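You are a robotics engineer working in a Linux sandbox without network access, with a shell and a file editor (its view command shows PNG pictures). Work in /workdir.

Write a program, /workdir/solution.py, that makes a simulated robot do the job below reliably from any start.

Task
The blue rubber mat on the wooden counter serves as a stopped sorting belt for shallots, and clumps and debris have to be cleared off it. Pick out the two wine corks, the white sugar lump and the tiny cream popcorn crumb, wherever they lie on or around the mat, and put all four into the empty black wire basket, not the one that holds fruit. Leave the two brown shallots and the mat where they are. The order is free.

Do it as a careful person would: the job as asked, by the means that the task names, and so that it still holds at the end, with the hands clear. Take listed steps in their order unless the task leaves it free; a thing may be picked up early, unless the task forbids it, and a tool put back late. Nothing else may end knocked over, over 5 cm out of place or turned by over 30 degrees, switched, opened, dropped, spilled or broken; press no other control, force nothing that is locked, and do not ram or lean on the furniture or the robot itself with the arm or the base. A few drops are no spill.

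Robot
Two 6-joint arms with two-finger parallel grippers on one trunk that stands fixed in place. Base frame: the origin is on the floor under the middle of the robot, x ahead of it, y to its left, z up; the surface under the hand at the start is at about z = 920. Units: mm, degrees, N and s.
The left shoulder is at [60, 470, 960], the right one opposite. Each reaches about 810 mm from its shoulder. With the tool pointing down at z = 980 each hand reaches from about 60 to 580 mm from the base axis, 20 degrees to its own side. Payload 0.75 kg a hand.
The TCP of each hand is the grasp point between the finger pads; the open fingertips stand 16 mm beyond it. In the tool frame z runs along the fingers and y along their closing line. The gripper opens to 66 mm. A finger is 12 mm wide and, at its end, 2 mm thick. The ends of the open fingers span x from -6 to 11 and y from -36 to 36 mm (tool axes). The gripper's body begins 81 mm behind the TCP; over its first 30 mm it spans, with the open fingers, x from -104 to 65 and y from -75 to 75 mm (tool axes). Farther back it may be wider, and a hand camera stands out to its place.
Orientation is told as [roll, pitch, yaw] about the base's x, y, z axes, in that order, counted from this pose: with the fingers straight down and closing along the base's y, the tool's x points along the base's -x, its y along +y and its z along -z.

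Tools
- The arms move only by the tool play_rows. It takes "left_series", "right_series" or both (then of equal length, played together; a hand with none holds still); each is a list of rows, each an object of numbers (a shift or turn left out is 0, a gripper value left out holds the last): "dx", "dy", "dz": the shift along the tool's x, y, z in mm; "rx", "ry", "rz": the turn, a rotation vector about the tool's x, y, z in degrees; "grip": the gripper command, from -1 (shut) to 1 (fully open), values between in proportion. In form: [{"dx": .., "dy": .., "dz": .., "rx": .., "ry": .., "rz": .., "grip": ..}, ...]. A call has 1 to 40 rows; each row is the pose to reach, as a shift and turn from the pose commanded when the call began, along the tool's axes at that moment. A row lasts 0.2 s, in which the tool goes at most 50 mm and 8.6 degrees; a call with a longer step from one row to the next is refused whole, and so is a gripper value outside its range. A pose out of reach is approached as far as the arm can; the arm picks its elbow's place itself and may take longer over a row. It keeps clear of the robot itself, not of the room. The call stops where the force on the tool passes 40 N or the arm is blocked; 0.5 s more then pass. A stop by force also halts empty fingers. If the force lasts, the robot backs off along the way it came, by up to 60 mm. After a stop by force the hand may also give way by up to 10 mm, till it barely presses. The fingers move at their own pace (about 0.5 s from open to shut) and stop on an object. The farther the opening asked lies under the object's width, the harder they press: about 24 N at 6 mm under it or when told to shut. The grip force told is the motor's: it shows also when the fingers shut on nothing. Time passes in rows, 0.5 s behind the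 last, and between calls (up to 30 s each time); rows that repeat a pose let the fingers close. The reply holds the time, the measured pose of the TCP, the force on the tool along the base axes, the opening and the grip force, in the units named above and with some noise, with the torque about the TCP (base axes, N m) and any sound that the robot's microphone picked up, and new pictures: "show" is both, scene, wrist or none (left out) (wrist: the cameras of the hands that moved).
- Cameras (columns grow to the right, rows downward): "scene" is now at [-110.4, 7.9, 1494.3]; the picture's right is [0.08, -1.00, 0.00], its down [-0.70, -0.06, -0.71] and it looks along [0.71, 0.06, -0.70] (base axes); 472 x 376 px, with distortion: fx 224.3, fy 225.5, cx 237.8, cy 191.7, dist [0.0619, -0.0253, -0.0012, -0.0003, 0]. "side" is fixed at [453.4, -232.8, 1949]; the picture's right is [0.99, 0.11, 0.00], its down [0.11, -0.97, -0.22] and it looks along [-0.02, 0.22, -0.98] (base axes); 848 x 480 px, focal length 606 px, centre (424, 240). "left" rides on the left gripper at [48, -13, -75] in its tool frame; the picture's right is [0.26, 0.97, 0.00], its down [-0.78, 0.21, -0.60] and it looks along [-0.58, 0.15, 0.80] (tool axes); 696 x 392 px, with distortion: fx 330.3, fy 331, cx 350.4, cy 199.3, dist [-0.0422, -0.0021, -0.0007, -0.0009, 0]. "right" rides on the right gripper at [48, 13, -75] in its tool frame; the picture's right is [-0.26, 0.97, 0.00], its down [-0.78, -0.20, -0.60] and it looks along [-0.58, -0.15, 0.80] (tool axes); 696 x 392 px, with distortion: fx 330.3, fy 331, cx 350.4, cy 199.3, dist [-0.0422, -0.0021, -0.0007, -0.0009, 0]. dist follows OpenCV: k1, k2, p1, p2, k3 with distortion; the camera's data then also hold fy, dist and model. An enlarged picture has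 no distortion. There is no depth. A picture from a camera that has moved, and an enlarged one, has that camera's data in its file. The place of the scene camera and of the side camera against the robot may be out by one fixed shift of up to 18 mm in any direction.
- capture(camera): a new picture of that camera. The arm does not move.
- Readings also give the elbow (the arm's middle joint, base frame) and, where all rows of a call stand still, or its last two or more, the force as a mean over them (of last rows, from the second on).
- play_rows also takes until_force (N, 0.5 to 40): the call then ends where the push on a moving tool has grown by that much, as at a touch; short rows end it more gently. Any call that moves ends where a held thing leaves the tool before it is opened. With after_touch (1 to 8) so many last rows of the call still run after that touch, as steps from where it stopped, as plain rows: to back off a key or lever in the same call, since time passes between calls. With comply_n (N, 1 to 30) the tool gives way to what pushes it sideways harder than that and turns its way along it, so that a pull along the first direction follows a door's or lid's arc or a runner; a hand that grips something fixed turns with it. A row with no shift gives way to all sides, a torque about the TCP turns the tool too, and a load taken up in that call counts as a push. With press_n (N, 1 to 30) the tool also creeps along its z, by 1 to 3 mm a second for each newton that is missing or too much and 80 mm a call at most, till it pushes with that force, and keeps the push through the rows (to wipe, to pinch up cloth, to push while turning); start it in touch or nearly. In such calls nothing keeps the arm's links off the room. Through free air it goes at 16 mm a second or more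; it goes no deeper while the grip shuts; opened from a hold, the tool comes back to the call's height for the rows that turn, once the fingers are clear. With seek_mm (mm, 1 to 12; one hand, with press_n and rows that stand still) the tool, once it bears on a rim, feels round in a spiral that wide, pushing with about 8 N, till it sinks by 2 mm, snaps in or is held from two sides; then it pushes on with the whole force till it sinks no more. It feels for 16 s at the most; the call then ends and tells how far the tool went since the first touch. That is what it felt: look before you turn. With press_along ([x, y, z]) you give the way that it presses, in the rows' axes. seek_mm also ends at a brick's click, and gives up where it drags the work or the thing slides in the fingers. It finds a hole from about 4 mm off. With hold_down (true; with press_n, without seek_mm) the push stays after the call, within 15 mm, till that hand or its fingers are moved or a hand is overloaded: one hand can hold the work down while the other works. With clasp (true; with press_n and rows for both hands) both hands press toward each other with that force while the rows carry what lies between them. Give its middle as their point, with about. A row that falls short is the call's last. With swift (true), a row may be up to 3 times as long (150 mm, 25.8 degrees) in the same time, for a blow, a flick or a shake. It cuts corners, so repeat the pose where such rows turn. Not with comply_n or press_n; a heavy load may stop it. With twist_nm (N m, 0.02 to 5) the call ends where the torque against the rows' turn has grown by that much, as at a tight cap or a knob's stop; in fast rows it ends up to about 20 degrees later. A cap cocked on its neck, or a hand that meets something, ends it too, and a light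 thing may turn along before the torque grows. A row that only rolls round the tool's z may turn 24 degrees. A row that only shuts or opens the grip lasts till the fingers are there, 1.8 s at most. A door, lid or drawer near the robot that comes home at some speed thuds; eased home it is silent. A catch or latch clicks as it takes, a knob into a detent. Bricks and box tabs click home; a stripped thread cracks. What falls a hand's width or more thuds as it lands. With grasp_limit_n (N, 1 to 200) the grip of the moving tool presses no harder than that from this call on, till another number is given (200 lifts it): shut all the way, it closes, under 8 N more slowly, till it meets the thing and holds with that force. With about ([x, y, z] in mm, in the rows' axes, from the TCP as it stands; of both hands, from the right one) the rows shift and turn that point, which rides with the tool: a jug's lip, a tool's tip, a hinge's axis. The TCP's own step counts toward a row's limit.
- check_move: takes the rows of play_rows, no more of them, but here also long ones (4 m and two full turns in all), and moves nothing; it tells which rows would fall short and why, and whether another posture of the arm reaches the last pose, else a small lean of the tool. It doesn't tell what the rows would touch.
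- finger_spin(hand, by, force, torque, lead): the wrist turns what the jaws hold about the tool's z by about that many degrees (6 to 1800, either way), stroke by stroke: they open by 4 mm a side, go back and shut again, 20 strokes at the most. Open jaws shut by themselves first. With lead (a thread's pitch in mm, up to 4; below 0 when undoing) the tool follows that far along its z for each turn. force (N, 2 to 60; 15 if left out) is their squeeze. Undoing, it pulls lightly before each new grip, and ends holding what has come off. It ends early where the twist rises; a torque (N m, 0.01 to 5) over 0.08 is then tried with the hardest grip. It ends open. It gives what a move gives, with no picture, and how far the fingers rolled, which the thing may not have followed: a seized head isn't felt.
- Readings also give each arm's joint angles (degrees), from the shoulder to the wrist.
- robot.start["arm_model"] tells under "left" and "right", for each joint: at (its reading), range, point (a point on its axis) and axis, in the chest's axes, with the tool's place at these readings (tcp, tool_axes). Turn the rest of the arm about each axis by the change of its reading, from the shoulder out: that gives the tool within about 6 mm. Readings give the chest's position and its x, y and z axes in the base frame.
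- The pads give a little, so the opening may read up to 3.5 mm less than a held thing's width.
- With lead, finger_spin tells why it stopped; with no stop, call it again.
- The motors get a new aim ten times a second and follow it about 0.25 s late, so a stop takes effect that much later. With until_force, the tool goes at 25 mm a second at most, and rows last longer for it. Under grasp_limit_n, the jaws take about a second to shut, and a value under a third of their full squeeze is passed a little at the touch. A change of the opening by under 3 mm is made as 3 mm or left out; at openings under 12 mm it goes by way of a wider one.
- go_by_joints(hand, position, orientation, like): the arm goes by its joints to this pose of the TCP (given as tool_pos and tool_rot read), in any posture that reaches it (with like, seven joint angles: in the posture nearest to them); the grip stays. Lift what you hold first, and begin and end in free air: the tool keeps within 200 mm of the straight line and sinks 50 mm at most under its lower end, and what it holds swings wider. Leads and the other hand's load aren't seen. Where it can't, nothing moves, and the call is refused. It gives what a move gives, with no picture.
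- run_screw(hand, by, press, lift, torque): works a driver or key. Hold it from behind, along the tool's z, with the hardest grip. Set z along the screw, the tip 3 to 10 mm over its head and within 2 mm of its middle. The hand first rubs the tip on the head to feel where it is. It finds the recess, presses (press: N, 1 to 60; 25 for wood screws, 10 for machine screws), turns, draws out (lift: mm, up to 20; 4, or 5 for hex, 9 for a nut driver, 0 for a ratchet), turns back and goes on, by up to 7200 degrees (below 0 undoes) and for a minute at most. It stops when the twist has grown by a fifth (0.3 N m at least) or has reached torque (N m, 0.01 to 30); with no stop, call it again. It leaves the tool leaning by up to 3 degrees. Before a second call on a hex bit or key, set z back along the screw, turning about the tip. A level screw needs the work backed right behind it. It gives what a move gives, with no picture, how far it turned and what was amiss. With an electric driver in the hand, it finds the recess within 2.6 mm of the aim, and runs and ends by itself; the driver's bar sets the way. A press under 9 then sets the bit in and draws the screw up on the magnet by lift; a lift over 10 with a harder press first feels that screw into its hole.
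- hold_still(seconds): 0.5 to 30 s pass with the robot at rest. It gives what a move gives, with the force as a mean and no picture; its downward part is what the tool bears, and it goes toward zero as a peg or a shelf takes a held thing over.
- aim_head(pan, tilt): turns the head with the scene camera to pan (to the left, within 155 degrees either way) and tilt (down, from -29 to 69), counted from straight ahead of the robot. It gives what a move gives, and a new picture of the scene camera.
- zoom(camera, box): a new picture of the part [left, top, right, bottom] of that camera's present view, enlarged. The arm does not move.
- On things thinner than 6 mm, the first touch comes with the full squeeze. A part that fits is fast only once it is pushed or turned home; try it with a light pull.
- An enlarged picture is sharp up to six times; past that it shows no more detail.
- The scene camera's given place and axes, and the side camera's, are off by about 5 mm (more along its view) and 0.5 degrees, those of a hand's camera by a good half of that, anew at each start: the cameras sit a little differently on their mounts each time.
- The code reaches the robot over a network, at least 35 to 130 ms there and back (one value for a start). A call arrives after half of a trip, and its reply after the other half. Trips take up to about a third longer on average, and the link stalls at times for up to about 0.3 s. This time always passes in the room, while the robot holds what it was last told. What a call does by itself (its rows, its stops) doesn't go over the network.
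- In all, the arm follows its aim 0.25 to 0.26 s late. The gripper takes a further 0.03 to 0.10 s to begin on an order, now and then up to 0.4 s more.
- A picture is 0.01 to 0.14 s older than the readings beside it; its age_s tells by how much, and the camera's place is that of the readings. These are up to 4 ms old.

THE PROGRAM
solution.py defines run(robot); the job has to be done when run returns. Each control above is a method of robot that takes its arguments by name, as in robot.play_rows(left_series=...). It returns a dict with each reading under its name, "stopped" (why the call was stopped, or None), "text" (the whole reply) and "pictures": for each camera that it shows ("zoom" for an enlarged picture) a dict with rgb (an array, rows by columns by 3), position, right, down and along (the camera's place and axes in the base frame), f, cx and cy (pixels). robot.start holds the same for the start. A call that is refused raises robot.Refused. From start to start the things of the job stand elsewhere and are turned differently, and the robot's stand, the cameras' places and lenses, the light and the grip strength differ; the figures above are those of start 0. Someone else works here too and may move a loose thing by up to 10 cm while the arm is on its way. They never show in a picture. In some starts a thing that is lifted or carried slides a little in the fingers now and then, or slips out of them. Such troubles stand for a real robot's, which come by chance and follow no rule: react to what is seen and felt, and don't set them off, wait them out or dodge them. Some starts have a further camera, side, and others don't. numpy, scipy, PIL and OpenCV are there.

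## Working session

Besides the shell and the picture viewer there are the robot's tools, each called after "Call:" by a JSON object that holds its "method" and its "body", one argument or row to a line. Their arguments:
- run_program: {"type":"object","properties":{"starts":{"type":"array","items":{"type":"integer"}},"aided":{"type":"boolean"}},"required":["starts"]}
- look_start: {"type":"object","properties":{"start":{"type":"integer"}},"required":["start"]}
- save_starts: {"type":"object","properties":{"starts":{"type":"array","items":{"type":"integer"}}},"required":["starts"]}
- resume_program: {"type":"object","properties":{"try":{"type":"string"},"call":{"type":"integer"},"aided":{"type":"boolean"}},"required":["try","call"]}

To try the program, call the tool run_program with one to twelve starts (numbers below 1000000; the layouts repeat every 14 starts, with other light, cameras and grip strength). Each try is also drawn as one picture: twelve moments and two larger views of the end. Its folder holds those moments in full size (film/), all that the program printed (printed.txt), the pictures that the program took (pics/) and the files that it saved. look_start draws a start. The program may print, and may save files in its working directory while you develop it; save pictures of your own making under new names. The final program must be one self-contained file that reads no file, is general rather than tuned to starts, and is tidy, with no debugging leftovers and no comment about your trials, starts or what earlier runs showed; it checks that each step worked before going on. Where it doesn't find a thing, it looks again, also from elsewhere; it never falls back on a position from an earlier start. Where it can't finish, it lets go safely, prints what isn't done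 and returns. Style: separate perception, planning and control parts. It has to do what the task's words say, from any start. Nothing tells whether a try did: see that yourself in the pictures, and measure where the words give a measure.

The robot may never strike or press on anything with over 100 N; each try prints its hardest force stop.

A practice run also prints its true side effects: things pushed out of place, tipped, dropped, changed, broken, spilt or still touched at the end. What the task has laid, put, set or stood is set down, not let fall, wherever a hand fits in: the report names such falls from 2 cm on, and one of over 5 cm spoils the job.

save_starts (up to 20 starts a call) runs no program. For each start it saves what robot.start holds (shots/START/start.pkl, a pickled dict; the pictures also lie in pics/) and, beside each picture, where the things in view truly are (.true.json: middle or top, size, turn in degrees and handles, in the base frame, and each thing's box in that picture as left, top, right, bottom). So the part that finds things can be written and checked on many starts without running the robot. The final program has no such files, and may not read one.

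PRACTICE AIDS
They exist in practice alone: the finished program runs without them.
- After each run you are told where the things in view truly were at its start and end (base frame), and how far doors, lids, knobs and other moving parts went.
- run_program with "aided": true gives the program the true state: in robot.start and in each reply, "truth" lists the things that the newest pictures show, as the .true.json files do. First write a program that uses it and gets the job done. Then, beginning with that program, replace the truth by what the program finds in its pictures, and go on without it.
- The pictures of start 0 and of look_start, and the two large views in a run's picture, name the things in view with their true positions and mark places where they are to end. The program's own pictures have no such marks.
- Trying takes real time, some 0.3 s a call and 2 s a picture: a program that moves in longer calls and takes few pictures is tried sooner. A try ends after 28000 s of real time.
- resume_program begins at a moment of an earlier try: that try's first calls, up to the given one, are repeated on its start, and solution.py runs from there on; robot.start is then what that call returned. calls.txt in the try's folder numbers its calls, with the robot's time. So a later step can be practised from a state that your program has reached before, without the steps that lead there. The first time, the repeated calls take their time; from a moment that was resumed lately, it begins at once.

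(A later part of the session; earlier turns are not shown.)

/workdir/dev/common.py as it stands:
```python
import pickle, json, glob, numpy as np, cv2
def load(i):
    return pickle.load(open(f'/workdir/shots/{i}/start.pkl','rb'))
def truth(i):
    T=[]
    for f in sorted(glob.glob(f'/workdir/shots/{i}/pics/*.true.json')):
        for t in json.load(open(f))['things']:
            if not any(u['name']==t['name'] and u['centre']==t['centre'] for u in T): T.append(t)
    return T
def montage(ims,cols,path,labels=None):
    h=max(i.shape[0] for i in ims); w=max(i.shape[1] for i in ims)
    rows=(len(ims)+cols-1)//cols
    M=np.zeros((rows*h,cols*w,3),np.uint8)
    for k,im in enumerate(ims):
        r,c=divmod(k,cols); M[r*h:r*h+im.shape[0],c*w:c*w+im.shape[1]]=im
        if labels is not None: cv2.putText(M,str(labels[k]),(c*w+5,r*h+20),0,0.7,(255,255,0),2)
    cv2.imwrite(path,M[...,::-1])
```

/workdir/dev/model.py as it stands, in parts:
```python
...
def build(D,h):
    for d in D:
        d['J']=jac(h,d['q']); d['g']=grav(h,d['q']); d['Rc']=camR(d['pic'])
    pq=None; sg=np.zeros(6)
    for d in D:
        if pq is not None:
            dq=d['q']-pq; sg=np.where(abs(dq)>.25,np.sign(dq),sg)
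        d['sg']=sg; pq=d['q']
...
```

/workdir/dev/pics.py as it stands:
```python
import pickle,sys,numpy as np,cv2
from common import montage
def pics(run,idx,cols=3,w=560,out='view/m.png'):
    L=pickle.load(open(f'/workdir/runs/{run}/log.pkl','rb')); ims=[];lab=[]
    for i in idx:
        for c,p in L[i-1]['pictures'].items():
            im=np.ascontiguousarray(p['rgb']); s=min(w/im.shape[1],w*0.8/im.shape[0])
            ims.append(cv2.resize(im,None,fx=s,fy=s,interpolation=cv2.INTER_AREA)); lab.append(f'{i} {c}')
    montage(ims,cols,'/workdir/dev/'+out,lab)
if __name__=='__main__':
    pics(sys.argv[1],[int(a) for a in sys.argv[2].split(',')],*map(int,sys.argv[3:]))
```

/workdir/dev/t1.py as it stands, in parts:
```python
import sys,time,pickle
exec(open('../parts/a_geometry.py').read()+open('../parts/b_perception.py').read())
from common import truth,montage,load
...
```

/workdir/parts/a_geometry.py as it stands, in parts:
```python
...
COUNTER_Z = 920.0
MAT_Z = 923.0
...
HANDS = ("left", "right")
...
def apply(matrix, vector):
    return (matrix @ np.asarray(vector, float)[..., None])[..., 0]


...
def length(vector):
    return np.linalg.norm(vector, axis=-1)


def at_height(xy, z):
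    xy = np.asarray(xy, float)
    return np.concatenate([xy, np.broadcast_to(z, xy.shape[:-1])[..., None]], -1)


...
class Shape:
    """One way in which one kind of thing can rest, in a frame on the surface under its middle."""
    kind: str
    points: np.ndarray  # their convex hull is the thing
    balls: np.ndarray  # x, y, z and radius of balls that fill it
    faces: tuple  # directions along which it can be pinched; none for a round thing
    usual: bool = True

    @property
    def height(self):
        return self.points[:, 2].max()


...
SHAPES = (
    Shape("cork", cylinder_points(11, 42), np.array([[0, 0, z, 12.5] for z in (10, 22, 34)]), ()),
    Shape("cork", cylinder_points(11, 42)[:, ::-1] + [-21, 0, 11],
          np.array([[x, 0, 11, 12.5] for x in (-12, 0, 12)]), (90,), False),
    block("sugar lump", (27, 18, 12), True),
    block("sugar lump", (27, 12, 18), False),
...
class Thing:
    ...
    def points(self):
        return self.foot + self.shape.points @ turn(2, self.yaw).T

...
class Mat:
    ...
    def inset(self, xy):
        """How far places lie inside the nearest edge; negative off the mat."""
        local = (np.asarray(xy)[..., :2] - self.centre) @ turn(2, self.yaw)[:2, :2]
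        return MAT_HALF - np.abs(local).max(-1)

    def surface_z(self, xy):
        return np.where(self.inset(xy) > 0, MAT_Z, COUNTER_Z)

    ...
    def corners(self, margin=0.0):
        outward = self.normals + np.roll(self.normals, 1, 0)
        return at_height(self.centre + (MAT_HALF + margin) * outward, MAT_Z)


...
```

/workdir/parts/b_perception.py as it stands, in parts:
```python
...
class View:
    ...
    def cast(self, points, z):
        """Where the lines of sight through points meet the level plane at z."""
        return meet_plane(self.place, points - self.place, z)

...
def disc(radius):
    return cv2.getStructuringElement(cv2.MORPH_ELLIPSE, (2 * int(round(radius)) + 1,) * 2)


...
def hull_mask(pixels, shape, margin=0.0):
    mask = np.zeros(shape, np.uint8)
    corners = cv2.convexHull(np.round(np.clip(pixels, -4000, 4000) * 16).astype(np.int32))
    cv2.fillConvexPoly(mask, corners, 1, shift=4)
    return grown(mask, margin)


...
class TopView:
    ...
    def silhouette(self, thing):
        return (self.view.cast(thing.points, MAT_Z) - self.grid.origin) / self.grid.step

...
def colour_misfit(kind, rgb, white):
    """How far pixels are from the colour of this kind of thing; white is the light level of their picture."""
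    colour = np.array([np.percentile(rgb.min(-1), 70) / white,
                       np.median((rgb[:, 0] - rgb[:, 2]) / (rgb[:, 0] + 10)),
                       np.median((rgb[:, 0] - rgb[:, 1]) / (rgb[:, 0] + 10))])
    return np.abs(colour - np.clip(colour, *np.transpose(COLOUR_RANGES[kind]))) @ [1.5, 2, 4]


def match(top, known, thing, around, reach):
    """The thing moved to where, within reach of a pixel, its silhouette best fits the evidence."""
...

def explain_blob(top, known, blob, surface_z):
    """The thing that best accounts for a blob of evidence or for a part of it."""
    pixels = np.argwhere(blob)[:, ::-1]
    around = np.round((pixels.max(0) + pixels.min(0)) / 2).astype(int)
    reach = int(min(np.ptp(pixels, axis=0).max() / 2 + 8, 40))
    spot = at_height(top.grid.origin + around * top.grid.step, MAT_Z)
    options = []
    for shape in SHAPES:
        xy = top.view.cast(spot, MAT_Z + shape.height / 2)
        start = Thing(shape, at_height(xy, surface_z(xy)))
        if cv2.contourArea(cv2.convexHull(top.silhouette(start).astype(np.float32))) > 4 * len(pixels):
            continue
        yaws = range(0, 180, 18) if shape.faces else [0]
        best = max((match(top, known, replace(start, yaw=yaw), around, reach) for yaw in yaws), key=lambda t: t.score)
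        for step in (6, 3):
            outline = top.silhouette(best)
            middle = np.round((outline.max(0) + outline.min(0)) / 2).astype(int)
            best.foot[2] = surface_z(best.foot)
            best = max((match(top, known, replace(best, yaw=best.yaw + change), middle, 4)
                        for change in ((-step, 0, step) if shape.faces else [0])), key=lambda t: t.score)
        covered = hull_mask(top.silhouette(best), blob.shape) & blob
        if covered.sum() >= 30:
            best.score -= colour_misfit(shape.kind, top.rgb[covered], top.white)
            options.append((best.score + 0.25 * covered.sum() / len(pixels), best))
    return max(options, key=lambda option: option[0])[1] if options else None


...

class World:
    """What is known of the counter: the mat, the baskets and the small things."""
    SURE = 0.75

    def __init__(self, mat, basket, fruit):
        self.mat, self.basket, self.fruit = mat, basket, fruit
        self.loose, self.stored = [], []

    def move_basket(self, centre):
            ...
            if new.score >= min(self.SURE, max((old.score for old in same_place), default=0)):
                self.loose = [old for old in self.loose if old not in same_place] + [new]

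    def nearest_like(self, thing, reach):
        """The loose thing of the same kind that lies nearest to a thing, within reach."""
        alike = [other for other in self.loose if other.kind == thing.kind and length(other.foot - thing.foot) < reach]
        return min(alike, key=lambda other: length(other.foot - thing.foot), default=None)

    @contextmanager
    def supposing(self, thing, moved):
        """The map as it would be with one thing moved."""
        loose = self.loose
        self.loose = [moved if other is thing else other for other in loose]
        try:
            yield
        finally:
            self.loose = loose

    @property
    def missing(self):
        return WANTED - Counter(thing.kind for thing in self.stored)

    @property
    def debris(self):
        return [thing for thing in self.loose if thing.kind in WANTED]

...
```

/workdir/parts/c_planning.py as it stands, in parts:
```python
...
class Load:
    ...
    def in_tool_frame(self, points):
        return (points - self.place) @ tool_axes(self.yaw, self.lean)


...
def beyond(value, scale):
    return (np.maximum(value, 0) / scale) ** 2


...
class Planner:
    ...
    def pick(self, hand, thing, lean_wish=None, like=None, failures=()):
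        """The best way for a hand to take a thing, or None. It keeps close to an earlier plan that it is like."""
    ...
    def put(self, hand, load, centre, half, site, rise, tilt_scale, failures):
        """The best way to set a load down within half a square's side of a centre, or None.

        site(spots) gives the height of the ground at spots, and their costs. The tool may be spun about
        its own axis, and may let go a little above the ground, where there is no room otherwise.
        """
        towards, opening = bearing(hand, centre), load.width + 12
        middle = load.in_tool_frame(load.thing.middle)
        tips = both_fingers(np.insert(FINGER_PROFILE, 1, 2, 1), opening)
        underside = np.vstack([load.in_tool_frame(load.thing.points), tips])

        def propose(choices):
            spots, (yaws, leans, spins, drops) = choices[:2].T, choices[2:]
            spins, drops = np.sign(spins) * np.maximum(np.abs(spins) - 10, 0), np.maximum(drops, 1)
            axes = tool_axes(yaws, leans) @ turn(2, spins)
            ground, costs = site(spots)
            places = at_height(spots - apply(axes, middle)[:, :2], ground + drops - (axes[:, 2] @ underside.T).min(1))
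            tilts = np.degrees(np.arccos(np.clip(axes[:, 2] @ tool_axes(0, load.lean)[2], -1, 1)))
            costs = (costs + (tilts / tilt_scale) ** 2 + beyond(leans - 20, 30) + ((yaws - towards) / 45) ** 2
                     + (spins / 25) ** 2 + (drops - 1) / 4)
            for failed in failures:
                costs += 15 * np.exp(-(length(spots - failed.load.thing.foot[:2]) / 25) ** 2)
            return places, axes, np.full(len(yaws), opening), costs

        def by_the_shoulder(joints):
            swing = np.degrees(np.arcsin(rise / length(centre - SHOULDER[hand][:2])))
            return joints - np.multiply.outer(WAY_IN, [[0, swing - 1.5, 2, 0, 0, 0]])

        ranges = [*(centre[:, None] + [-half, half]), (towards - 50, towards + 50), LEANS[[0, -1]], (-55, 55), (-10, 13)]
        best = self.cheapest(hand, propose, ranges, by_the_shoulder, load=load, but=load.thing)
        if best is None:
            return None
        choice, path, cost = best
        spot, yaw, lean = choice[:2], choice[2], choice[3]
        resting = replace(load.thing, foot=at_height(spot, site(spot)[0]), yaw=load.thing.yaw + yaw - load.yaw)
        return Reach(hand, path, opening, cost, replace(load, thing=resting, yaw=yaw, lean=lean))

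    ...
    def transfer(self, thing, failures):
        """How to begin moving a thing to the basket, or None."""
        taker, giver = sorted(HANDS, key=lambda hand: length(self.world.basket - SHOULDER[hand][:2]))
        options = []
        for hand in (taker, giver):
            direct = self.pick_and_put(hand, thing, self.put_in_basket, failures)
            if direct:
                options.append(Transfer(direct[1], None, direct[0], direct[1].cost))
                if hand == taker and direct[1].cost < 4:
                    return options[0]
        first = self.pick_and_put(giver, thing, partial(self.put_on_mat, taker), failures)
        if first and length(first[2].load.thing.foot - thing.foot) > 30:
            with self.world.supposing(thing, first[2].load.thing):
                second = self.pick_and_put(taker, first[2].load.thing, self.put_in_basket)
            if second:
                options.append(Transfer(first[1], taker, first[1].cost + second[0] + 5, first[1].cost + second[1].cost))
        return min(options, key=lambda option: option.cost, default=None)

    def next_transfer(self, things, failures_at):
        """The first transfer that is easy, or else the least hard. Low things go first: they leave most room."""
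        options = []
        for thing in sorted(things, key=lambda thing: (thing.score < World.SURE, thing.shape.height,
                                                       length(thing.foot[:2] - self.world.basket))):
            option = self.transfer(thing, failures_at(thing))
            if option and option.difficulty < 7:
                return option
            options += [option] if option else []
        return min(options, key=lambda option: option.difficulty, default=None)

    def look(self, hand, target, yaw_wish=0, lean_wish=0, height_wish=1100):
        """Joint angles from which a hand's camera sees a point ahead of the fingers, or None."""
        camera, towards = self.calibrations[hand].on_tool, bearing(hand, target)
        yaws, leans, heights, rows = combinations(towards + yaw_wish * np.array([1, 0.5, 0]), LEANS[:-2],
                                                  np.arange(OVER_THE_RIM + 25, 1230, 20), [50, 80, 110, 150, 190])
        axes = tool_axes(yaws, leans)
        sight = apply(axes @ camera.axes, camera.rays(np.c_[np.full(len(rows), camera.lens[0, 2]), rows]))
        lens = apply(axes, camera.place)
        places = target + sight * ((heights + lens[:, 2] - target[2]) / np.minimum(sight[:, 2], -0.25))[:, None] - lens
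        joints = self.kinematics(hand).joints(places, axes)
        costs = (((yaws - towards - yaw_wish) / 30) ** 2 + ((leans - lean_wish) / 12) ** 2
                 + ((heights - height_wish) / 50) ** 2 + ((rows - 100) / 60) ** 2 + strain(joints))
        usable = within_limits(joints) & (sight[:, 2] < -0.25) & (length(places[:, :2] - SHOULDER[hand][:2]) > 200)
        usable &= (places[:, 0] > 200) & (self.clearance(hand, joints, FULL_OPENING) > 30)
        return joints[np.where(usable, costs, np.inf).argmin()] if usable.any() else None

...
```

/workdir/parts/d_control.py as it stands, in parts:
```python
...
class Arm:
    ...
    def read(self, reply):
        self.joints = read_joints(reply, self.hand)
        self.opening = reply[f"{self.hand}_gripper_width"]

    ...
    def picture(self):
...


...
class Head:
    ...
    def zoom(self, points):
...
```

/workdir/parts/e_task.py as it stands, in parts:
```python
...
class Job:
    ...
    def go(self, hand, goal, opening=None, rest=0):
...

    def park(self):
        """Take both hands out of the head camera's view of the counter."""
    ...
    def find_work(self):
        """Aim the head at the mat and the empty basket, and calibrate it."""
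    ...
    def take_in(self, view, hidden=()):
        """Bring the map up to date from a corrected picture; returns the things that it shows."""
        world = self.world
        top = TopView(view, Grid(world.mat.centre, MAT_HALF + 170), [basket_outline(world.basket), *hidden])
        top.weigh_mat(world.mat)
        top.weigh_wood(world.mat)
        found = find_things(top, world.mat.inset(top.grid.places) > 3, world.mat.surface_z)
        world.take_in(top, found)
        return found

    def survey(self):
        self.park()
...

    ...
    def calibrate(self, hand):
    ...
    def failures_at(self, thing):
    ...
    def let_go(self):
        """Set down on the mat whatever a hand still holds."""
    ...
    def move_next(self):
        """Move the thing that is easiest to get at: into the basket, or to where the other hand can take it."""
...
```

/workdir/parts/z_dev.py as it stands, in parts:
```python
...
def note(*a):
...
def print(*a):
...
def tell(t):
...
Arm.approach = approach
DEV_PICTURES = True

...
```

View /workdir/dev/view/m.png

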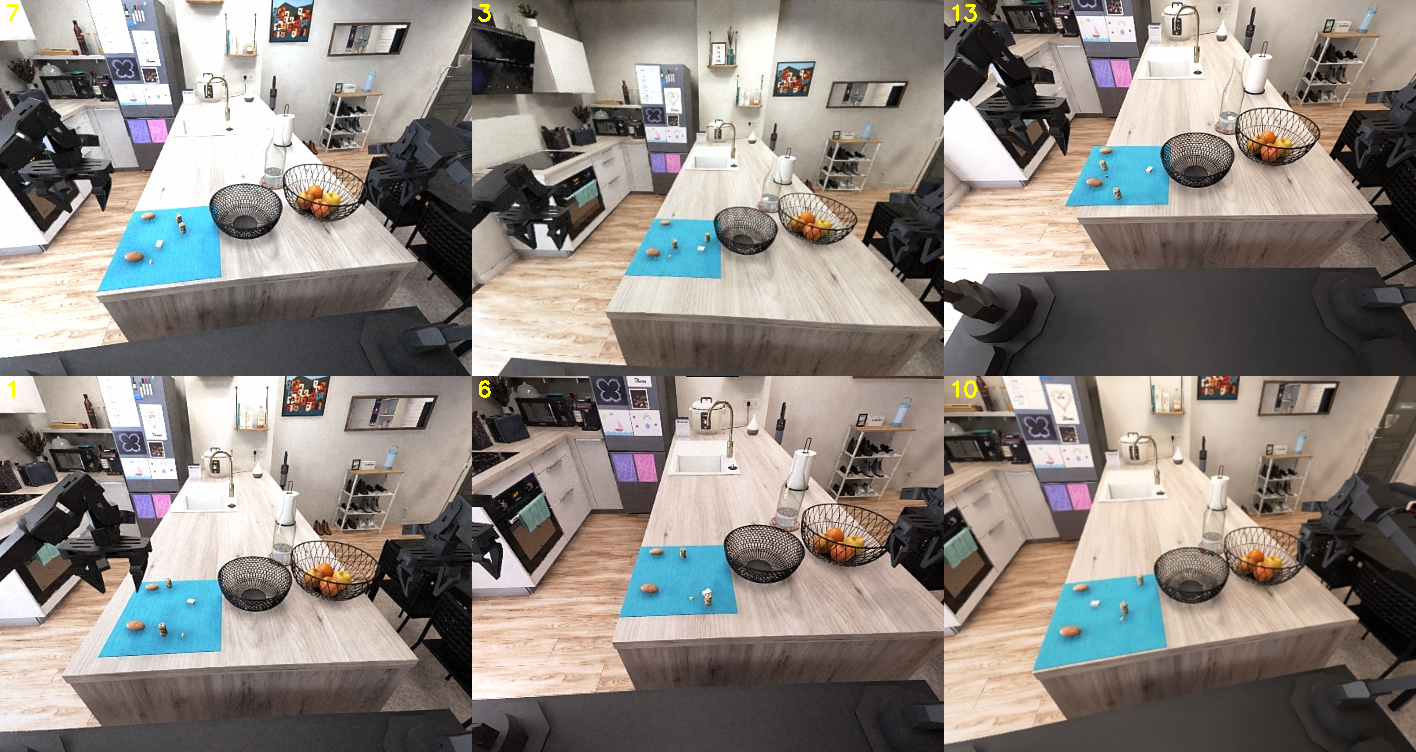

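```bash
cd /workdir; cat > dev/ed.py <<'EOF'
A,B,C,D,E,Z=[f'/workdir/parts/{n}' for n in ('a_geometry.py','b_perception.py','c_planning.py','d_control.py','e_task.py','z_dev.py')]
def sub(path, old, new, count=1):
    s=open(path).read(); assert old in s, (path, old[:70]); open(path,'w').write(s.replace(old,new,count))
def between(path, start, end, new):
    s=open(path).read(); a=s.index(start); b=s.index(end,a) if end else len(s); open(path,'w').write(s[:a]+new+s[b:])
EOF
cd dev; python3 - <<'EOF'
from ed import *
sub(C,"""        underside = np.vstack([load.in_tool_frame(load.thing.points), tips])
""","""        points = load.in_tool_frame(load.thing.points)
""")
sub(C,"""            places = at_height(spots - apply(axes, middle)[:, :2], ground + drops - (axes[:, 2] @ underside.T).min(1))
""","""            bottoms = (axes[:, 2] @ points.T).min(1)
            heights = drops - np.minimum(bottoms, (axes[:, 2] @ tips.T).min(1))
            places, falls = at_height(spots - apply(axes, middle)[:, :2], ground + heights), heights + bottoms
""")
sub(C,"""+ (spins / 25) ** 2 + (drops - 1) / 4)""","""+ (spins / 25) ** 2 + (falls - 1) / 4 + beyond(falls - 12, 3))""")
sub(C,"(-55, 55), (-10, 13)]","(-55, 55), (-12, 28)]")
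sub(C,"""            with self.world.supposing(thing, first[2].load.thing):
""","""            with self.world.supposing([other for other in self.world.loose if other is not thing]):
""")
between(C,"    def next_transfer","    def look(",'''    def next_transfer(self, things, failures_at):
        """The first transfer that other debris does not hinder, or else the least hard, or None.

        Low things go first: they leave most room in the basket.
        """
        options = []
        for thing in sorted(things, key=lambda thing: (thing.score < World.SURE, thing.kind == "cork",
                                                       length(thing.foot[:2] - self.world.basket))):
            option = self.transfer(thing, failures_at(thing))
            if option is None:
                continue
            if option.difficulty < 7:
                return option
            with self.world.supposing([other for other in self.world.loose if other is thing or other not in things]):
                alone = self.transfer(thing, ())
            if alone is None or option.difficulty < alone.difficulty + 4:
                return option
            options.append(option)
        return min(options, key=lambda option: option.difficulty, default=None)

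''')
between(B,"    @contextmanager\n    def supposing","    @property\n    def missing",'''    @contextmanager
    def supposing(self, loose):
        """The map as it would be with other loose things."""
        self.loose, loose = loose, self.loose
        try:
            yield
        finally:
            self.loose = loose

''')
between(B,"def explain_blob","class World",'''def refine(top, known, thing, surface_z):
    """The thing shifted and turned a little to fit the evidence, with a score that counts its colour too."""
    for step in (6, 3):
        outline = top.silhouette(thing)
        middle = np.round((outline.max(0) + outline.min(0)) / 2).astype(int)
        thing = replace(thing, foot=at_height(thing.foot[:2], surface_z(thing.foot)))
        thing = max((match(top, known, replace(thing, yaw=thing.yaw + change), middle, 4)
                     for change in ((-step, 0, step) if thing.shape.faces else [0])), key=lambda t: t.score)
    covered = hull_mask(top.silhouette(thing), known.shape) & known & (top.evidence > 0.5)
    misfit = colour_misfit(thing.kind, top.rgb[covered], top.white) if covered.sum() >= 30 else 1
    return replace(thing, score=thing.score - misfit)


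def explain_blob(top, known, blob, surface_z):
    """The thing that best accounts for a blob of evidence or for a part of it."""
    pixels = np.argwhere(blob)[:, ::-1]
    around = np.round((pixels.max(0) + pixels.min(0)) / 2).astype(int)
    reach = int(min(np.ptp(pixels, axis=0).max() / 2 + 8, 40))
    spot = at_height(top.grid.origin + around * top.grid.step, MAT_Z)
    options = []
    for shape in SHAPES:
        xy = top.view.cast(spot, MAT_Z + shape.height / 2)
        start = Thing(shape, at_height(xy, surface_z(xy)))
        if cv2.contourArea(cv2.convexHull(top.silhouette(start).astype(np.float32))) > 4 * len(pixels):
            continue
        yaws = range(0, 180, 18) if shape.faces else [0]
        best = max((match(top, known, replace(start, yaw=yaw), around, reach) for yaw in yaws), key=lambda t: t.score)
        best = refine(top, known, best, surface_z)
        covered = (hull_mask(top.silhouette(best), blob.shape) & blob).sum()
        if covered >= 30:
            options.append((best.score + 0.25 * covered / len(pixels), best))
    return max(options, key=lambda option: option[0])[1] if options else None


def find_again(top, expected, surface_z):
    """Those of the expected things that are still at about their places. Each may hide a part of another."""
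    masks = [hull_mask(top.silhouette(thing), top.known.shape, 3) for thing in expected]
    crowd = np.sum(masks, 0)
    found = [refine(top, top.known & (crowd == mask), thing, surface_z)
             for thing, mask in zip(expected, masks) if (mask & top.known).any()]
    return [thing for thing in found if thing.score >= World.SURE]


def find_things(top, region, surface_z, expected=(), least_score=0.55):
    """The expected things that are found again, and others for the blobs of evidence that reach into a region."""
    known, things = top.known.copy(), find_again(top, expected, surface_z)
    for thing in things:
        known &= ~hull_mask(top.silhouette(thing), known.shape, 3)
    marked = ndimage.binary_opening((top.evidence > 0.5) & known, disc(1))
    labels, _ = ndimage.label(marked)
    sizes = np.bincount(labels.ravel())
    for label in np.unique(labels[region & marked]):
        blob = labels == label
        while 45 <= blob.sum() and sizes[label] < 12000:
            thing = explain_blob(top, known, blob, surface_z)
            if thing is None or thing.score < least_score:
                break
            things.append(thing)
            known &= ~hull_mask(top.silhouette(thing), known.shape, 2)
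            blob = ndimage.binary_opening(blob & known, disc(2))
    return things


''')
sub(E,"world.mat.inset(top.grid.places) > 3, world.mat.surface_z)","world.mat.inset(top.grid.places) > 3, world.mat.surface_z,\n                            [thing for thing in world.loose if thing.score >= World.SURE])")
EOF
cd ..; cat > parts/y_wood.py <<'EOF'


# data collection: put the things on the wood, and take pictures
def tiles(job):
    c = job.world.mat.centre
    for dx, dy in ((-160, -300), (-160, 0), (160, -300)):
        job.head.zoom(Mat(c + [dx, dy], 0).corners(-10))

def scatter(job):
    job.park(); job.find_work(); job.survey()
    for hand in HANDS:
        job.calibrate(hand); job.park()
    note("REFERENCE"); tiles(job)
    c, planner = job.world.mat.centre, job.planner
    spots = [c + s for s in SPOTS]
    def on_wood(hand, load, failures=()):
        site = lambda xy: (COUNTER_Z, (length(xy - spots[0]) / 10) ** 2)
        if len(spots) == 1:
            load = replace(load, thing=replace(load.thing))
            r = planner.put(hand, load, spots[0], 15, site, 60, 14, failures)
            if r: r.path[:, 5] += 40; r.path[:, 1] -= 0.7
            return r
        return planner.put(hand, load, spots[0], 15, site, 60, 6, failures)
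    planner.put_in_basket = on_wood
    job.look_into_basket = lambda hand: spots.pop(0)
    for _ in range(12):
        try:
            job.let_go(); job.survey()
            job.world.loose = [t for t in job.world.loose if job.world.mat.inset(t.foot) > 0]
            if not job.world.debris or not spots: break
            job.move_next()
        except Trouble as t:
            print(t)
    job.park(); note("TILES"); tiles(job)
    for t in job.world.stored:
        for lean, h in ((0, 1090), (20, 1130)):
            g = planner.look("right", t.foot, 0, lean, h)
            if g is not None:
                job.go("right", g, 66, rest=2); note("LOOK", tell(t)); job.arms["right"].picture()
        r = planner.pick("right", t, but_stored=None) if False else None
        job.world.stored, keep = [], job.world.stored
        r = planner.pick("right", t)
        job.world.stored = keep
        if r:
            job.go("right", r.standoff, r.opening, rest=2); note("STANDOFF", tell(t)); job.arms["right"].picture()
    job.park()
    pickle.dump(dict(mat=(c, job.world.mat.yaw), basket=job.world.basket, head=job.head_calibration.values,
                     hands={h: job.calibrations[h].values for h in HANDS}), open("state.pkl", "wb"))
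    job.arms["left"].robot.play_rows(left_series=[{}], right_series=[{}], show="both")
SPOTS = [(-110, -215), (-140, -275), (-135, -345), (-130, -410)]
Job.run = scatter
EOF
cat > build.sh <<'EOF'
#!/bin/bash
# build.sh [dev [extra]|final]: final.py from the parts; solution.py = final.py (+ dev tail)
cd /workdir; cat parts/[a-e]_*.py > dev/final.py
if [ "$1" = dev ]; then cat dev/final.py parts/z_dev.py $2 > solution.py; elif [ "$1" = final ]; then cp dev/final.py solution.py; fi
EOF
sed -i 's/^DEV_PICTURES = True/DEV_PICTURES = False/' parts/z_dev.py
./build.sh dev parts/y_wood.py; python3 -c "import solution"; cd dev; export OMP_NUM_THREADS=1 OPENBLAS_NUM_THREADS=1; python3 t5.py 2 5 8 | cut -c1-150
```

```text
== layout 2
sugar [666. 183.] l yaw -35 lean 44 bend 37 c  3.1 gap 23 -> mat [-115. -139.] l yaw  13 lean 39 bend 45 c  4.9 gap 17 spin 0 low 1 [ 995. 1082. 1001.
sugar [510. -14.] r yaw   6 lean 28 bend 40 c  2.6 gap 12 -> BAS [23. -9.] r yaw  -8 lean 45 bend 25 c  9.4 gap 10 spin 7 low 1 [1123. 1048. 1100. 108
popco [463. 173.] l yaw  -0 lean 28 bend 88 c  0.3 gap 50 -> mat [-110. -138.] l yaw  12 lean 33 bend 34 c  5.9 gap 15 spin -4 low 1 [1008. 1001. 1001
popco [515. -13.] r yaw  14 lean 30 bend 40 c  0.7 gap 16 -> BAS [13. 26.] r yaw   5 lean 48 bend 25 c 13.1 gap  8 spin 5 low 13 [1122. 1059. 1108. 10
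cork [462.  19.] r yaw   0 lean 28 bend 41 c  0.2 gap 59 -> BAS [28. 17.] r yaw   3 lean 55 bend 28 c 13.7 gap 10 spin 0 low 13 [1084. 1086. 1124. 110
cork [568. 128.] l yaw   1 lean 22 bend 42 c  0.0 gap 34 -> mat [-138. -115.] l yaw  -2 lean 25 bend 36 c  4.4 gap 65 spin -0 low 1 [1020. 1008. 1008.
cork [487.  10.] r yaw   0 lean 30 bend 40 c  0.4 gap 56 -> BAS [ 31. -32.] r yaw -14 lean 53 bend 31 c 14.4 gap  8 spin -6 low 12 [1084. 1099. 1120. 
== layout 5
sugar [574. 134.] l yaw  13 lean 47 bend 73 c  4.8 gap 12 -> mat [-147. -146.] l yaw -10 lean 44 bend104 c  8.9 gap 25 spin -0 low 1 [ 992. 1005. 1005
sugar [395. 129.] r yaw -20 lean 44 bend 40 c  2.5 gap 24 -> BAS [25. -2.] r yaw  -7 lean 45 bend 26 c  6.4 gap 12 spin 9 low 2 [1121. 1052. 1099. 108
popco [573. 224.] l yaw  -0 lean 13 bend 42 c  0.0 gap 37 -> mat [-148. -148.] l yaw   1 lean 14 bend 77 c  8.1 gap 55 spin -0 low 1 [1014. 1003. 1003
popco [394. 127.] r yaw   0 lean 39 bend 39 c  1.6 gap 32 -> BAS [ 3. 32.] r yaw   7 lean 47 bend 26 c 10.3 gap  9 spin 0 low 10 [1120. 1061. 1107. 10
cork [618. 129.] l yaw -33 lean 40 bend 38 c  2.1 gap 16 -> mat [-147. -147.] l yaw   1 lean 39 bend 99 c  8.5 gap 41 spin 0 low 1 [1008. 1014. 1014.]
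cork [395. 128.] r yaw  -0 lean 42 bend 38 c  2.0 gap 36 -> BAS [27. 32.] r yaw  -2 lean 55 bend 25 c 10.7 gap 10 spin 0 low 6 [1121. 1069. 1118. 1104
cork [485. 278.] l yaw   0 lean  1 bend 56 c  0.0 gap 40 -> mat [-147. -147.] l yaw   4 lean  1 bend 62 c  8.1 gap 27 spin -0 low 1 [1023. 1009. 1009.
cork [395. 128.] r yaw  -0 lean 41 bend 38 c  2.0 gap 36 -> BAS [-3. 12.] r yaw   8 lean 47 bend 32 c 12.1 gap  7 spin 4 low 13 [1084. 1103. 1103.] 0.
== layout 8
cork [428.  76.] r yaw  -0 lean 34 bend 40 c  0.9 gap 49 -> BAS [ 22. -13.] r yaw  -6 lean 48 bend 24 c  9.7 gap 10 spin -0 low 6 [1124. 1058. 1112. 1
sugar [678. 117.] l yaw  22 lean 51 bend 35 c 15.6 gap  7 -> mat [-146. -146.] l yaw   8 lean 47 bend 90 c  7.8 gap 19 spin -0 low 1 [ 988. 1003. 1003
sugar [449.  79.] r yaw  16 lean 38 bend 39 c  1.5 gap 31 -> BAS [-7. 31.] r yaw  16 lean 47 bend 21 c 16.9 gap  5 spin -7 low 11 [1045. 1125. 1198. 1
popco [496. 248.] l yaw   0 lean 16 bend 75 c  0.0 gap 20 -> mat [-145. -145.] l yaw   1 lean 17 bend 58 c  6.8 gap 63 spin -0 low 1 [1014. 1001. 1001
popco [450.  80.] r yaw  -0 lean 37 bend 39 c  1.2 gap 36 -> BAS [ 7. 48.] r yaw   7 lean 53 bend 22 c 20.5 gap  5 spin -8 low 14 [1002. 1172. 1238. 1
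cork [600. 210.] l yaw  -0 lean 20 bend 42 c  0.0 gap 71 -> mat [-144. -144.] l yaw  -1 lean 20 bend 61 c  6.8 gap 72 spin -0 low 1 [1021. 1010. 1010.
cork [451.  81.] r yaw   0 lean 39 bend 38 c  1.5 gap 41 -> BAS [14. 32.] r yaw   0 lean 55 bend 24 c 18.9 gap  5 spin -17 low 14 [1123. 1068. 1124. 1
```

Call:
{"method": "run_program", "body": {
  "starts": [7,3,20],
  "aided": true
}}

```text
start 7: the program ran to its end; ended at 372 s after 221 calls; force stops 0; side effects: none; picture: runs/008_start7/film.png
truly, at the start (base frame, mm): wine cork middle [489.0, 131.0, 944.0], turned 27.0 degrees; mesh basket middle [509.0, -112.0, 973.0], turned 173.0 degrees; wine cork middle [542.0, 151.0, 944.0], turned -77.0 degrees; popcorn crumb middle [360.0, 220.0, 928.0], turned -164.0 degrees; sugar lump middle [433.0, 208.0, 929.0], turned 87.0 degrees; shallot middle [383.0, 277.0, 937.0], turned -90.0 degrees; apple middle [523.0, -426.0, 956.0], turned -95.0 degrees; fruit basket middle [572.0, -435.0, 988.0], turned -90.0 degrees; apple middle [564.0, -491.0, 957.0], turned -87.0 degrees; drying mat middle [462.0, 175.0, 921.0], turned -90.0 degrees; apple middle [581.0, -384.0, 959.0], turned -72.0 degrees; orange middle [626.0, -443.0, 961.0], turned -91.0 degrees; shallot middle [586.0, 281.0, 936.0], turned -90.0 degrees
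truly, at the end (base frame, mm): wine cork middle [320.0, -164.0, 941.0], turned -6.0 degrees; mesh basket middle [509.0, -112.0, 973.0], turned 173.0 degrees; wine cork middle [327.0, -228.0, 941.0], turned -117.0 degrees; popcorn crumb middle [318.0, -95.0, 925.0], turned -118.0 degrees; sugar lump middle [349.0, -38.0, 926.0], turned 54.0 degrees; shallot middle [383.0, 277.0, 937.0], turned -90.0 degrees; apple middle [523.0, -426.0, 956.0], turned -95.0 degrees; fruit basket middle [572.0, -435.0, 988.0], turned -90.0 degrees; apple middle [564.0, -491.0, 957.0], turned -87.0 degrees; apple middle [581.0, -384.0, 959.0], turned -72.0 degrees; orange middle [626.0, -443.0, 961.0], turned -91.0 degrees; drying mat middle [462.0, 175.0, 921.0], turned -90.0 degrees; shallot middle [587.0, 281.0, 936.0], turned -90.0 degrees
truly, parts that move: peninsula cabinet top drawer slides from 0 (shut) to 434 (open) mm: 0 at the start, 0 to 0 on the way, 0 at the end
[64] the fingers shut to 0 mm at the sugar lump
[156] the basket has been moved
cpu 31 s, robot time 372 s, calls 222

start 3: the program ran to its end; ended at 368 s after 224 calls; force stops 0; side effects: none; picture: runs/008_start3/film.png
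truly, at the start (base frame, mm): wine cork middle [592.0, 56.0, 944.0], turned -19.0 degrees; mesh basket middle [600.0, -108.0, 973.0], turned -178.0 degrees; wine cork middle [541.0, 195.0, 944.0], turned -65.0 degrees; popcorn crumb middle [487.0, 204.0, 928.0], turned 158.0 degrees; sugar lump middle [534.0, 80.0, 929.0], turned -13.0 degrees; shallot middle [500.0, 277.0, 937.0], turned -90.0 degrees; apple middle [640.0, -426.0, 956.0], turned -95.0 degrees; fruit basket middle [689.0, -435.0, 988.0], turned -90.0 degrees; apple middle [681.0, -491.0, 957.0], turned -87.0 degrees
truly, at the end (base frame, mm): wine cork middle [441.0, -173.0, 941.0], turned -21.0 degrees; mesh basket middle [600.0, -108.0, 973.0], turned -178.0 degrees; wine cork middle [446.0, -225.0, 941.0], turned -118.0 degrees; popcorn crumb middle [434.0, -94.0, 925.0], turned 132.0 degrees; sugar lump middle [463.0, -32.0, 926.0], turned -43.0 degrees; shallot middle [500.0, 277.0, 937.0], turned -90.0 degrees; apple middle [640.0, -426.0, 956.0], turned -95.0 degrees
truly, parts that move: peninsula cabinet top drawer slides from 0 (shut) to 434 (open) mm: 0 at the start, 0 to 0 on the way, 0 at the end
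cpu 29 s, robot time 368 s, calls 225

start 20: the program ran to its end; ended at 363 s after 211 calls; force stops 0; side effects: none; picture: runs/008_start20/film.png
truly, at the start (base frame, mm): wine cork middle [390.0, -14.0, 944.0], turned 160.0 degrees; mesh basket middle [559.0, -213.0, 973.0], turned 93.0 degrees; wine cork middle [630.0, 74.0, 944.0], turned -38.0 degrees; sugar lump middle [434.0, -12.0, 929.0], turned -143.0 degrees; apple middle [593.0, -526.0, 956.0], turned -95.0 degrees; fruit basket middle [642.0, -535.0, 988.0], turned -90.0 degrees; shallot middle [453.0, 177.0, 937.0], turned -90.0 degrees; apple middle [651.0, -484.0, 959.0], turned -72.0 degrees; apple middle [634.0, -591.0, 957.0], turned -87.0 degrees
truly, at the end (base frame, mm): wine cork middle [390.0, -201.0, 941.0], turned -178.0 degrees; mesh basket middle [559.0, -213.0, 973.0], turned 93.0 degrees; wine cork middle [405.0, -326.0, 941.0], turned -107.0 degrees; popcorn crumb middle [415.0, -138.0, 925.0], turned -6.0 degrees; sugar lump middle [396.0, -271.0, 926.0], turned -153.0 degrees; apple middle [593.0, -526.0, 956.0], turned -95.0 degrees; shallot middle [453.0, 178.0, 937.0], turned -90.0 degrees; fruit basket middle [642.0, -535.0, 988.0], turned -90.0 degrees; apple middle [651.0, -484.0, 959.0], turned -72.0 degrees; apple middle [634.0, -591.0, 957.0], turned -87.0 degrees
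truly, parts that move: peninsula cabinet top drawer slides from 0 (shut) to 434 (open) mm: 0 at the start, 0 to 0 on the way, 0 at the end
[51] the basket has been moved
[78] the basket has been moved
cpu 33 s, robot time 363 s, calls 212
```

```bash
cd /workdir; grep -h "TILES\|REFERENCE\|LOOK\|STANDOFF" runs/008*/log.txt
```

```text
[ 44   77.4] REFERENCE
[171  304.0] TILES
[175  309.4] LOOK popco(413,-146 y96 s0.82)
[178  313.2] LOOK popco(413,-146 y96 s0.82)
[181  319.0] STANDOFF popco(413,-146 y96 s0.82)
[184  324.0] LOOK cork(385,-207 y22 s0.92)
[187  327.8] LOOK cork(385,-207 y22 s0.92)
[190  332.6] STANDOFF cork(385,-207 y22 s0.92)
[193  336.6] LOOK sugar(392,-279 y111 s0.93)
[196  340.4] LOOK sugar(392,-279 y111 s0.93)
[199  345.2] STANDOFF sugar(392,-279 y111 s0.93)
[202  349.0] LOOK cork(399,-343 y147 s0.94)
[205  352.8] LOOK cork(399,-343 y147 s0.94)
[208  357.8] STANDOFF cork(399,-343 y147 s0.94)
[ 44   74.4] REFERENCE
[184  308.5] TILES
[188  313.8] LOOK sugar(446,-51 y45 s0.94)
[191  316.9] LOOK sugar(446,-51 y45 s0.94)
[194  323.3] STANDOFF sugar(446,-51 y45 s0.94)
[197  328.9] LOOK popco(419,-115 y138 s0.83)
[200  332.4] LOOK popco(419,-115 y138 s0.83)
[203  337.8] STANDOFF popco(419,-115 y138 s0.83)
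[206  341.8] LOOK cork(427,-192 y176 s0.95)
[209  345.5] LOOK cork(427,-192 y176 s0.95)
[212  350.3] STANDOFF cork(427,-192 y176 s0.95)
[215  353.9] LOOK cork(435,-255 y160 s0.95)
[218  357.6] LOOK cork(435,-255 y160 s0.95)
[221  362.4] STANDOFF cork(435,-255 y160 s0.95)
[ 45   76.3] REFERENCE
[181  312.5] TILES
[185  317.6] LOOK sugar(359,-35 y137 s0.93)
[188  321.0] LOOK sugar(359,-35 y137 s0.93)
[191  328.2] STANDOFF sugar(359,-35 y137 s0.93)
[194  334.6] LOOK popco(328,-92 y47 s0.84)
[197  338.2] LOOK popco(328,-92 y47 s0.84)
[200  343.9] STANDOFF popco(328,-92 y47 s0.84)
[203  347.5] LOOK cork(330,-157 y146 s0.95)
[206  351.1] LOOK cork(330,-157 y146 s0.95)
[209  355.7] STANDOFF cork(330,-157 y146 s0.95)
[212  359.3] LOOK cork(340,-229 y179 s0.96)
[215  362.9] LOOK cork(340,-229 y179 s0.96)
[218  367.5] STANDOFF cork(340,-229 y179 s0.96)
```

```bash
cd /workdir/dev; grep -h "sight_basket [0-9]" ../runs/008*/log.txt; python3 - <<'EOF'
import pickle
from pics import *
ims=[];lab=[]
for run,i in (('008_start7',182),('008_start3',185),('008_start20',172)):
    L=pickle.load(open(f'/workdir/runs/{run}/log.pkl','rb'))
    ims.append(L[i-1]['pictures']['zoom']['rgb']); lab.append(run); print(ims[-1].shape)
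    ims.append(L[i+1]['pictures']['zoom']['rgb']); lab.append(run)
montage([cv2.resize(np.ascontiguousarray(im),None,fx=700/im.shape[1],fy=700/im.shape[1]) for im in ims],2,'view/m.png',lab)
EOF
```

```text
[ 51   83.8] sight_basket 54.70831746635972 [ 508.7 -193.2]
[ 53   88.6] sight_basket 53.0 [ 553.7 -221.2]
[ 78  137.9] sight_basket 56.0357029044876 [ 507.7 -189.2]
[ 80  142.8] sight_basket 56.0357029044876 [ 553.7 -221.2]
[124  214.2] sight_basket 3.0 [ 518.3 -107.5]
[156  270.8] sight_basket 48.373546489791295 [476.3 -83.5]
[158  275.7] sight_basket 47.885279575251516 [ 518.3 -106.5]
(376, 472, 3)
(376, 472, 3)
(376, 472, 3)
```

View /workdir/dev/view/m.png

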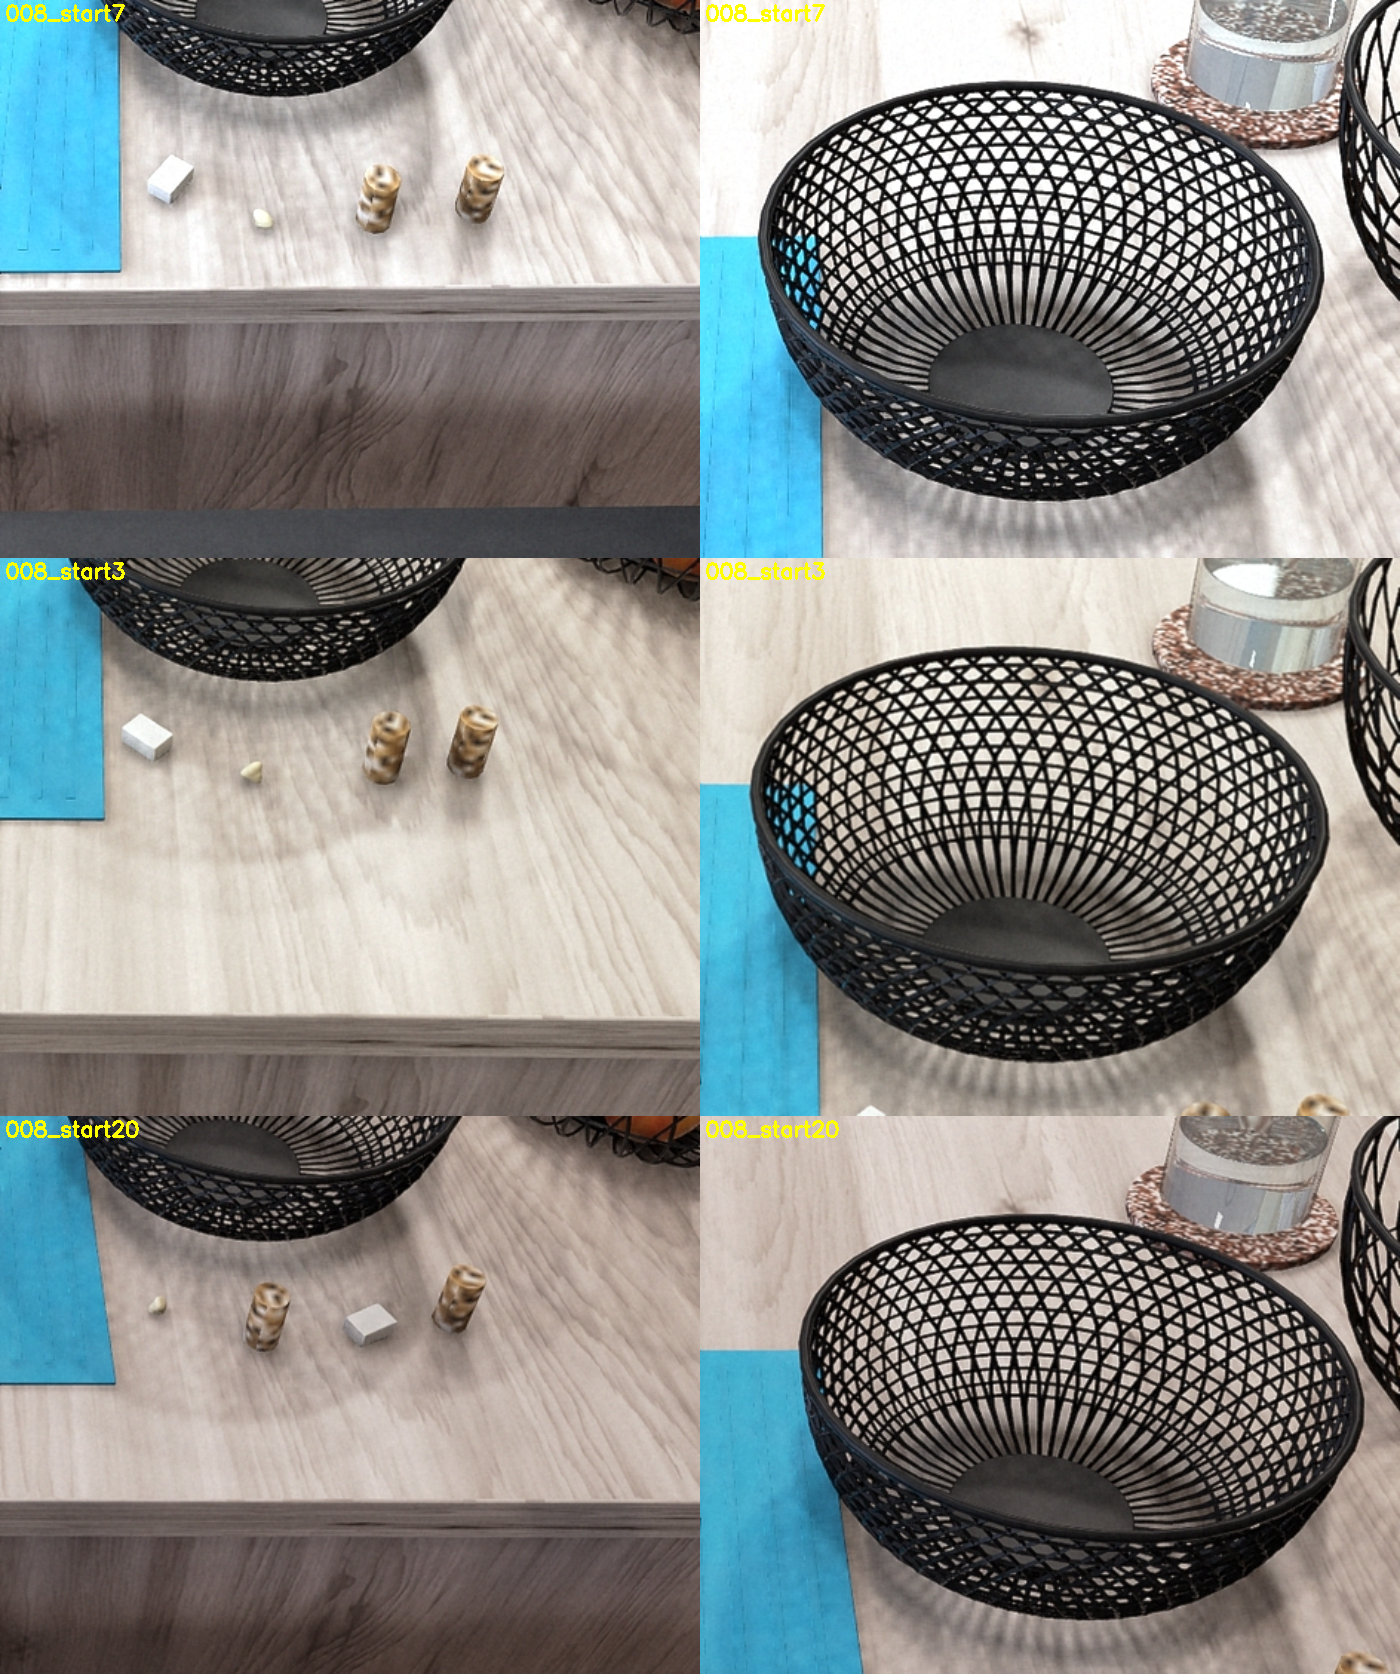

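```bash
cd /workdir/dev; python3 - <<'EOF'
import pickle
from pics import *
ims=[];lab=[]
for run,idx in (('008_start7',(187,193,196,202,211)),('008_start3',(190,196,199,205,214)),('008_start20',(195,201,177,183,192))):
    L=pickle.load(open(f'/workdir/runs/{run}/log.pkl','rb'))
    for i in idx: ims.append(L[i-1]['pictures']['right']['rgb']); lab.append(f'{run[9:]} {i}')
ims=[ims[r+5*c] for r in range(5) for c in range(3)]; lab=[lab[r+5*c] for r in range(5) for c in range(3)]
montage([cv2.resize(np.ascontiguousarray(im),None,fx=.8,fy=.8,interpolation=cv2.INTER_AREA) for im in ims],3,'view/m.png',lab)
EOF
```

```text
(no output)
```

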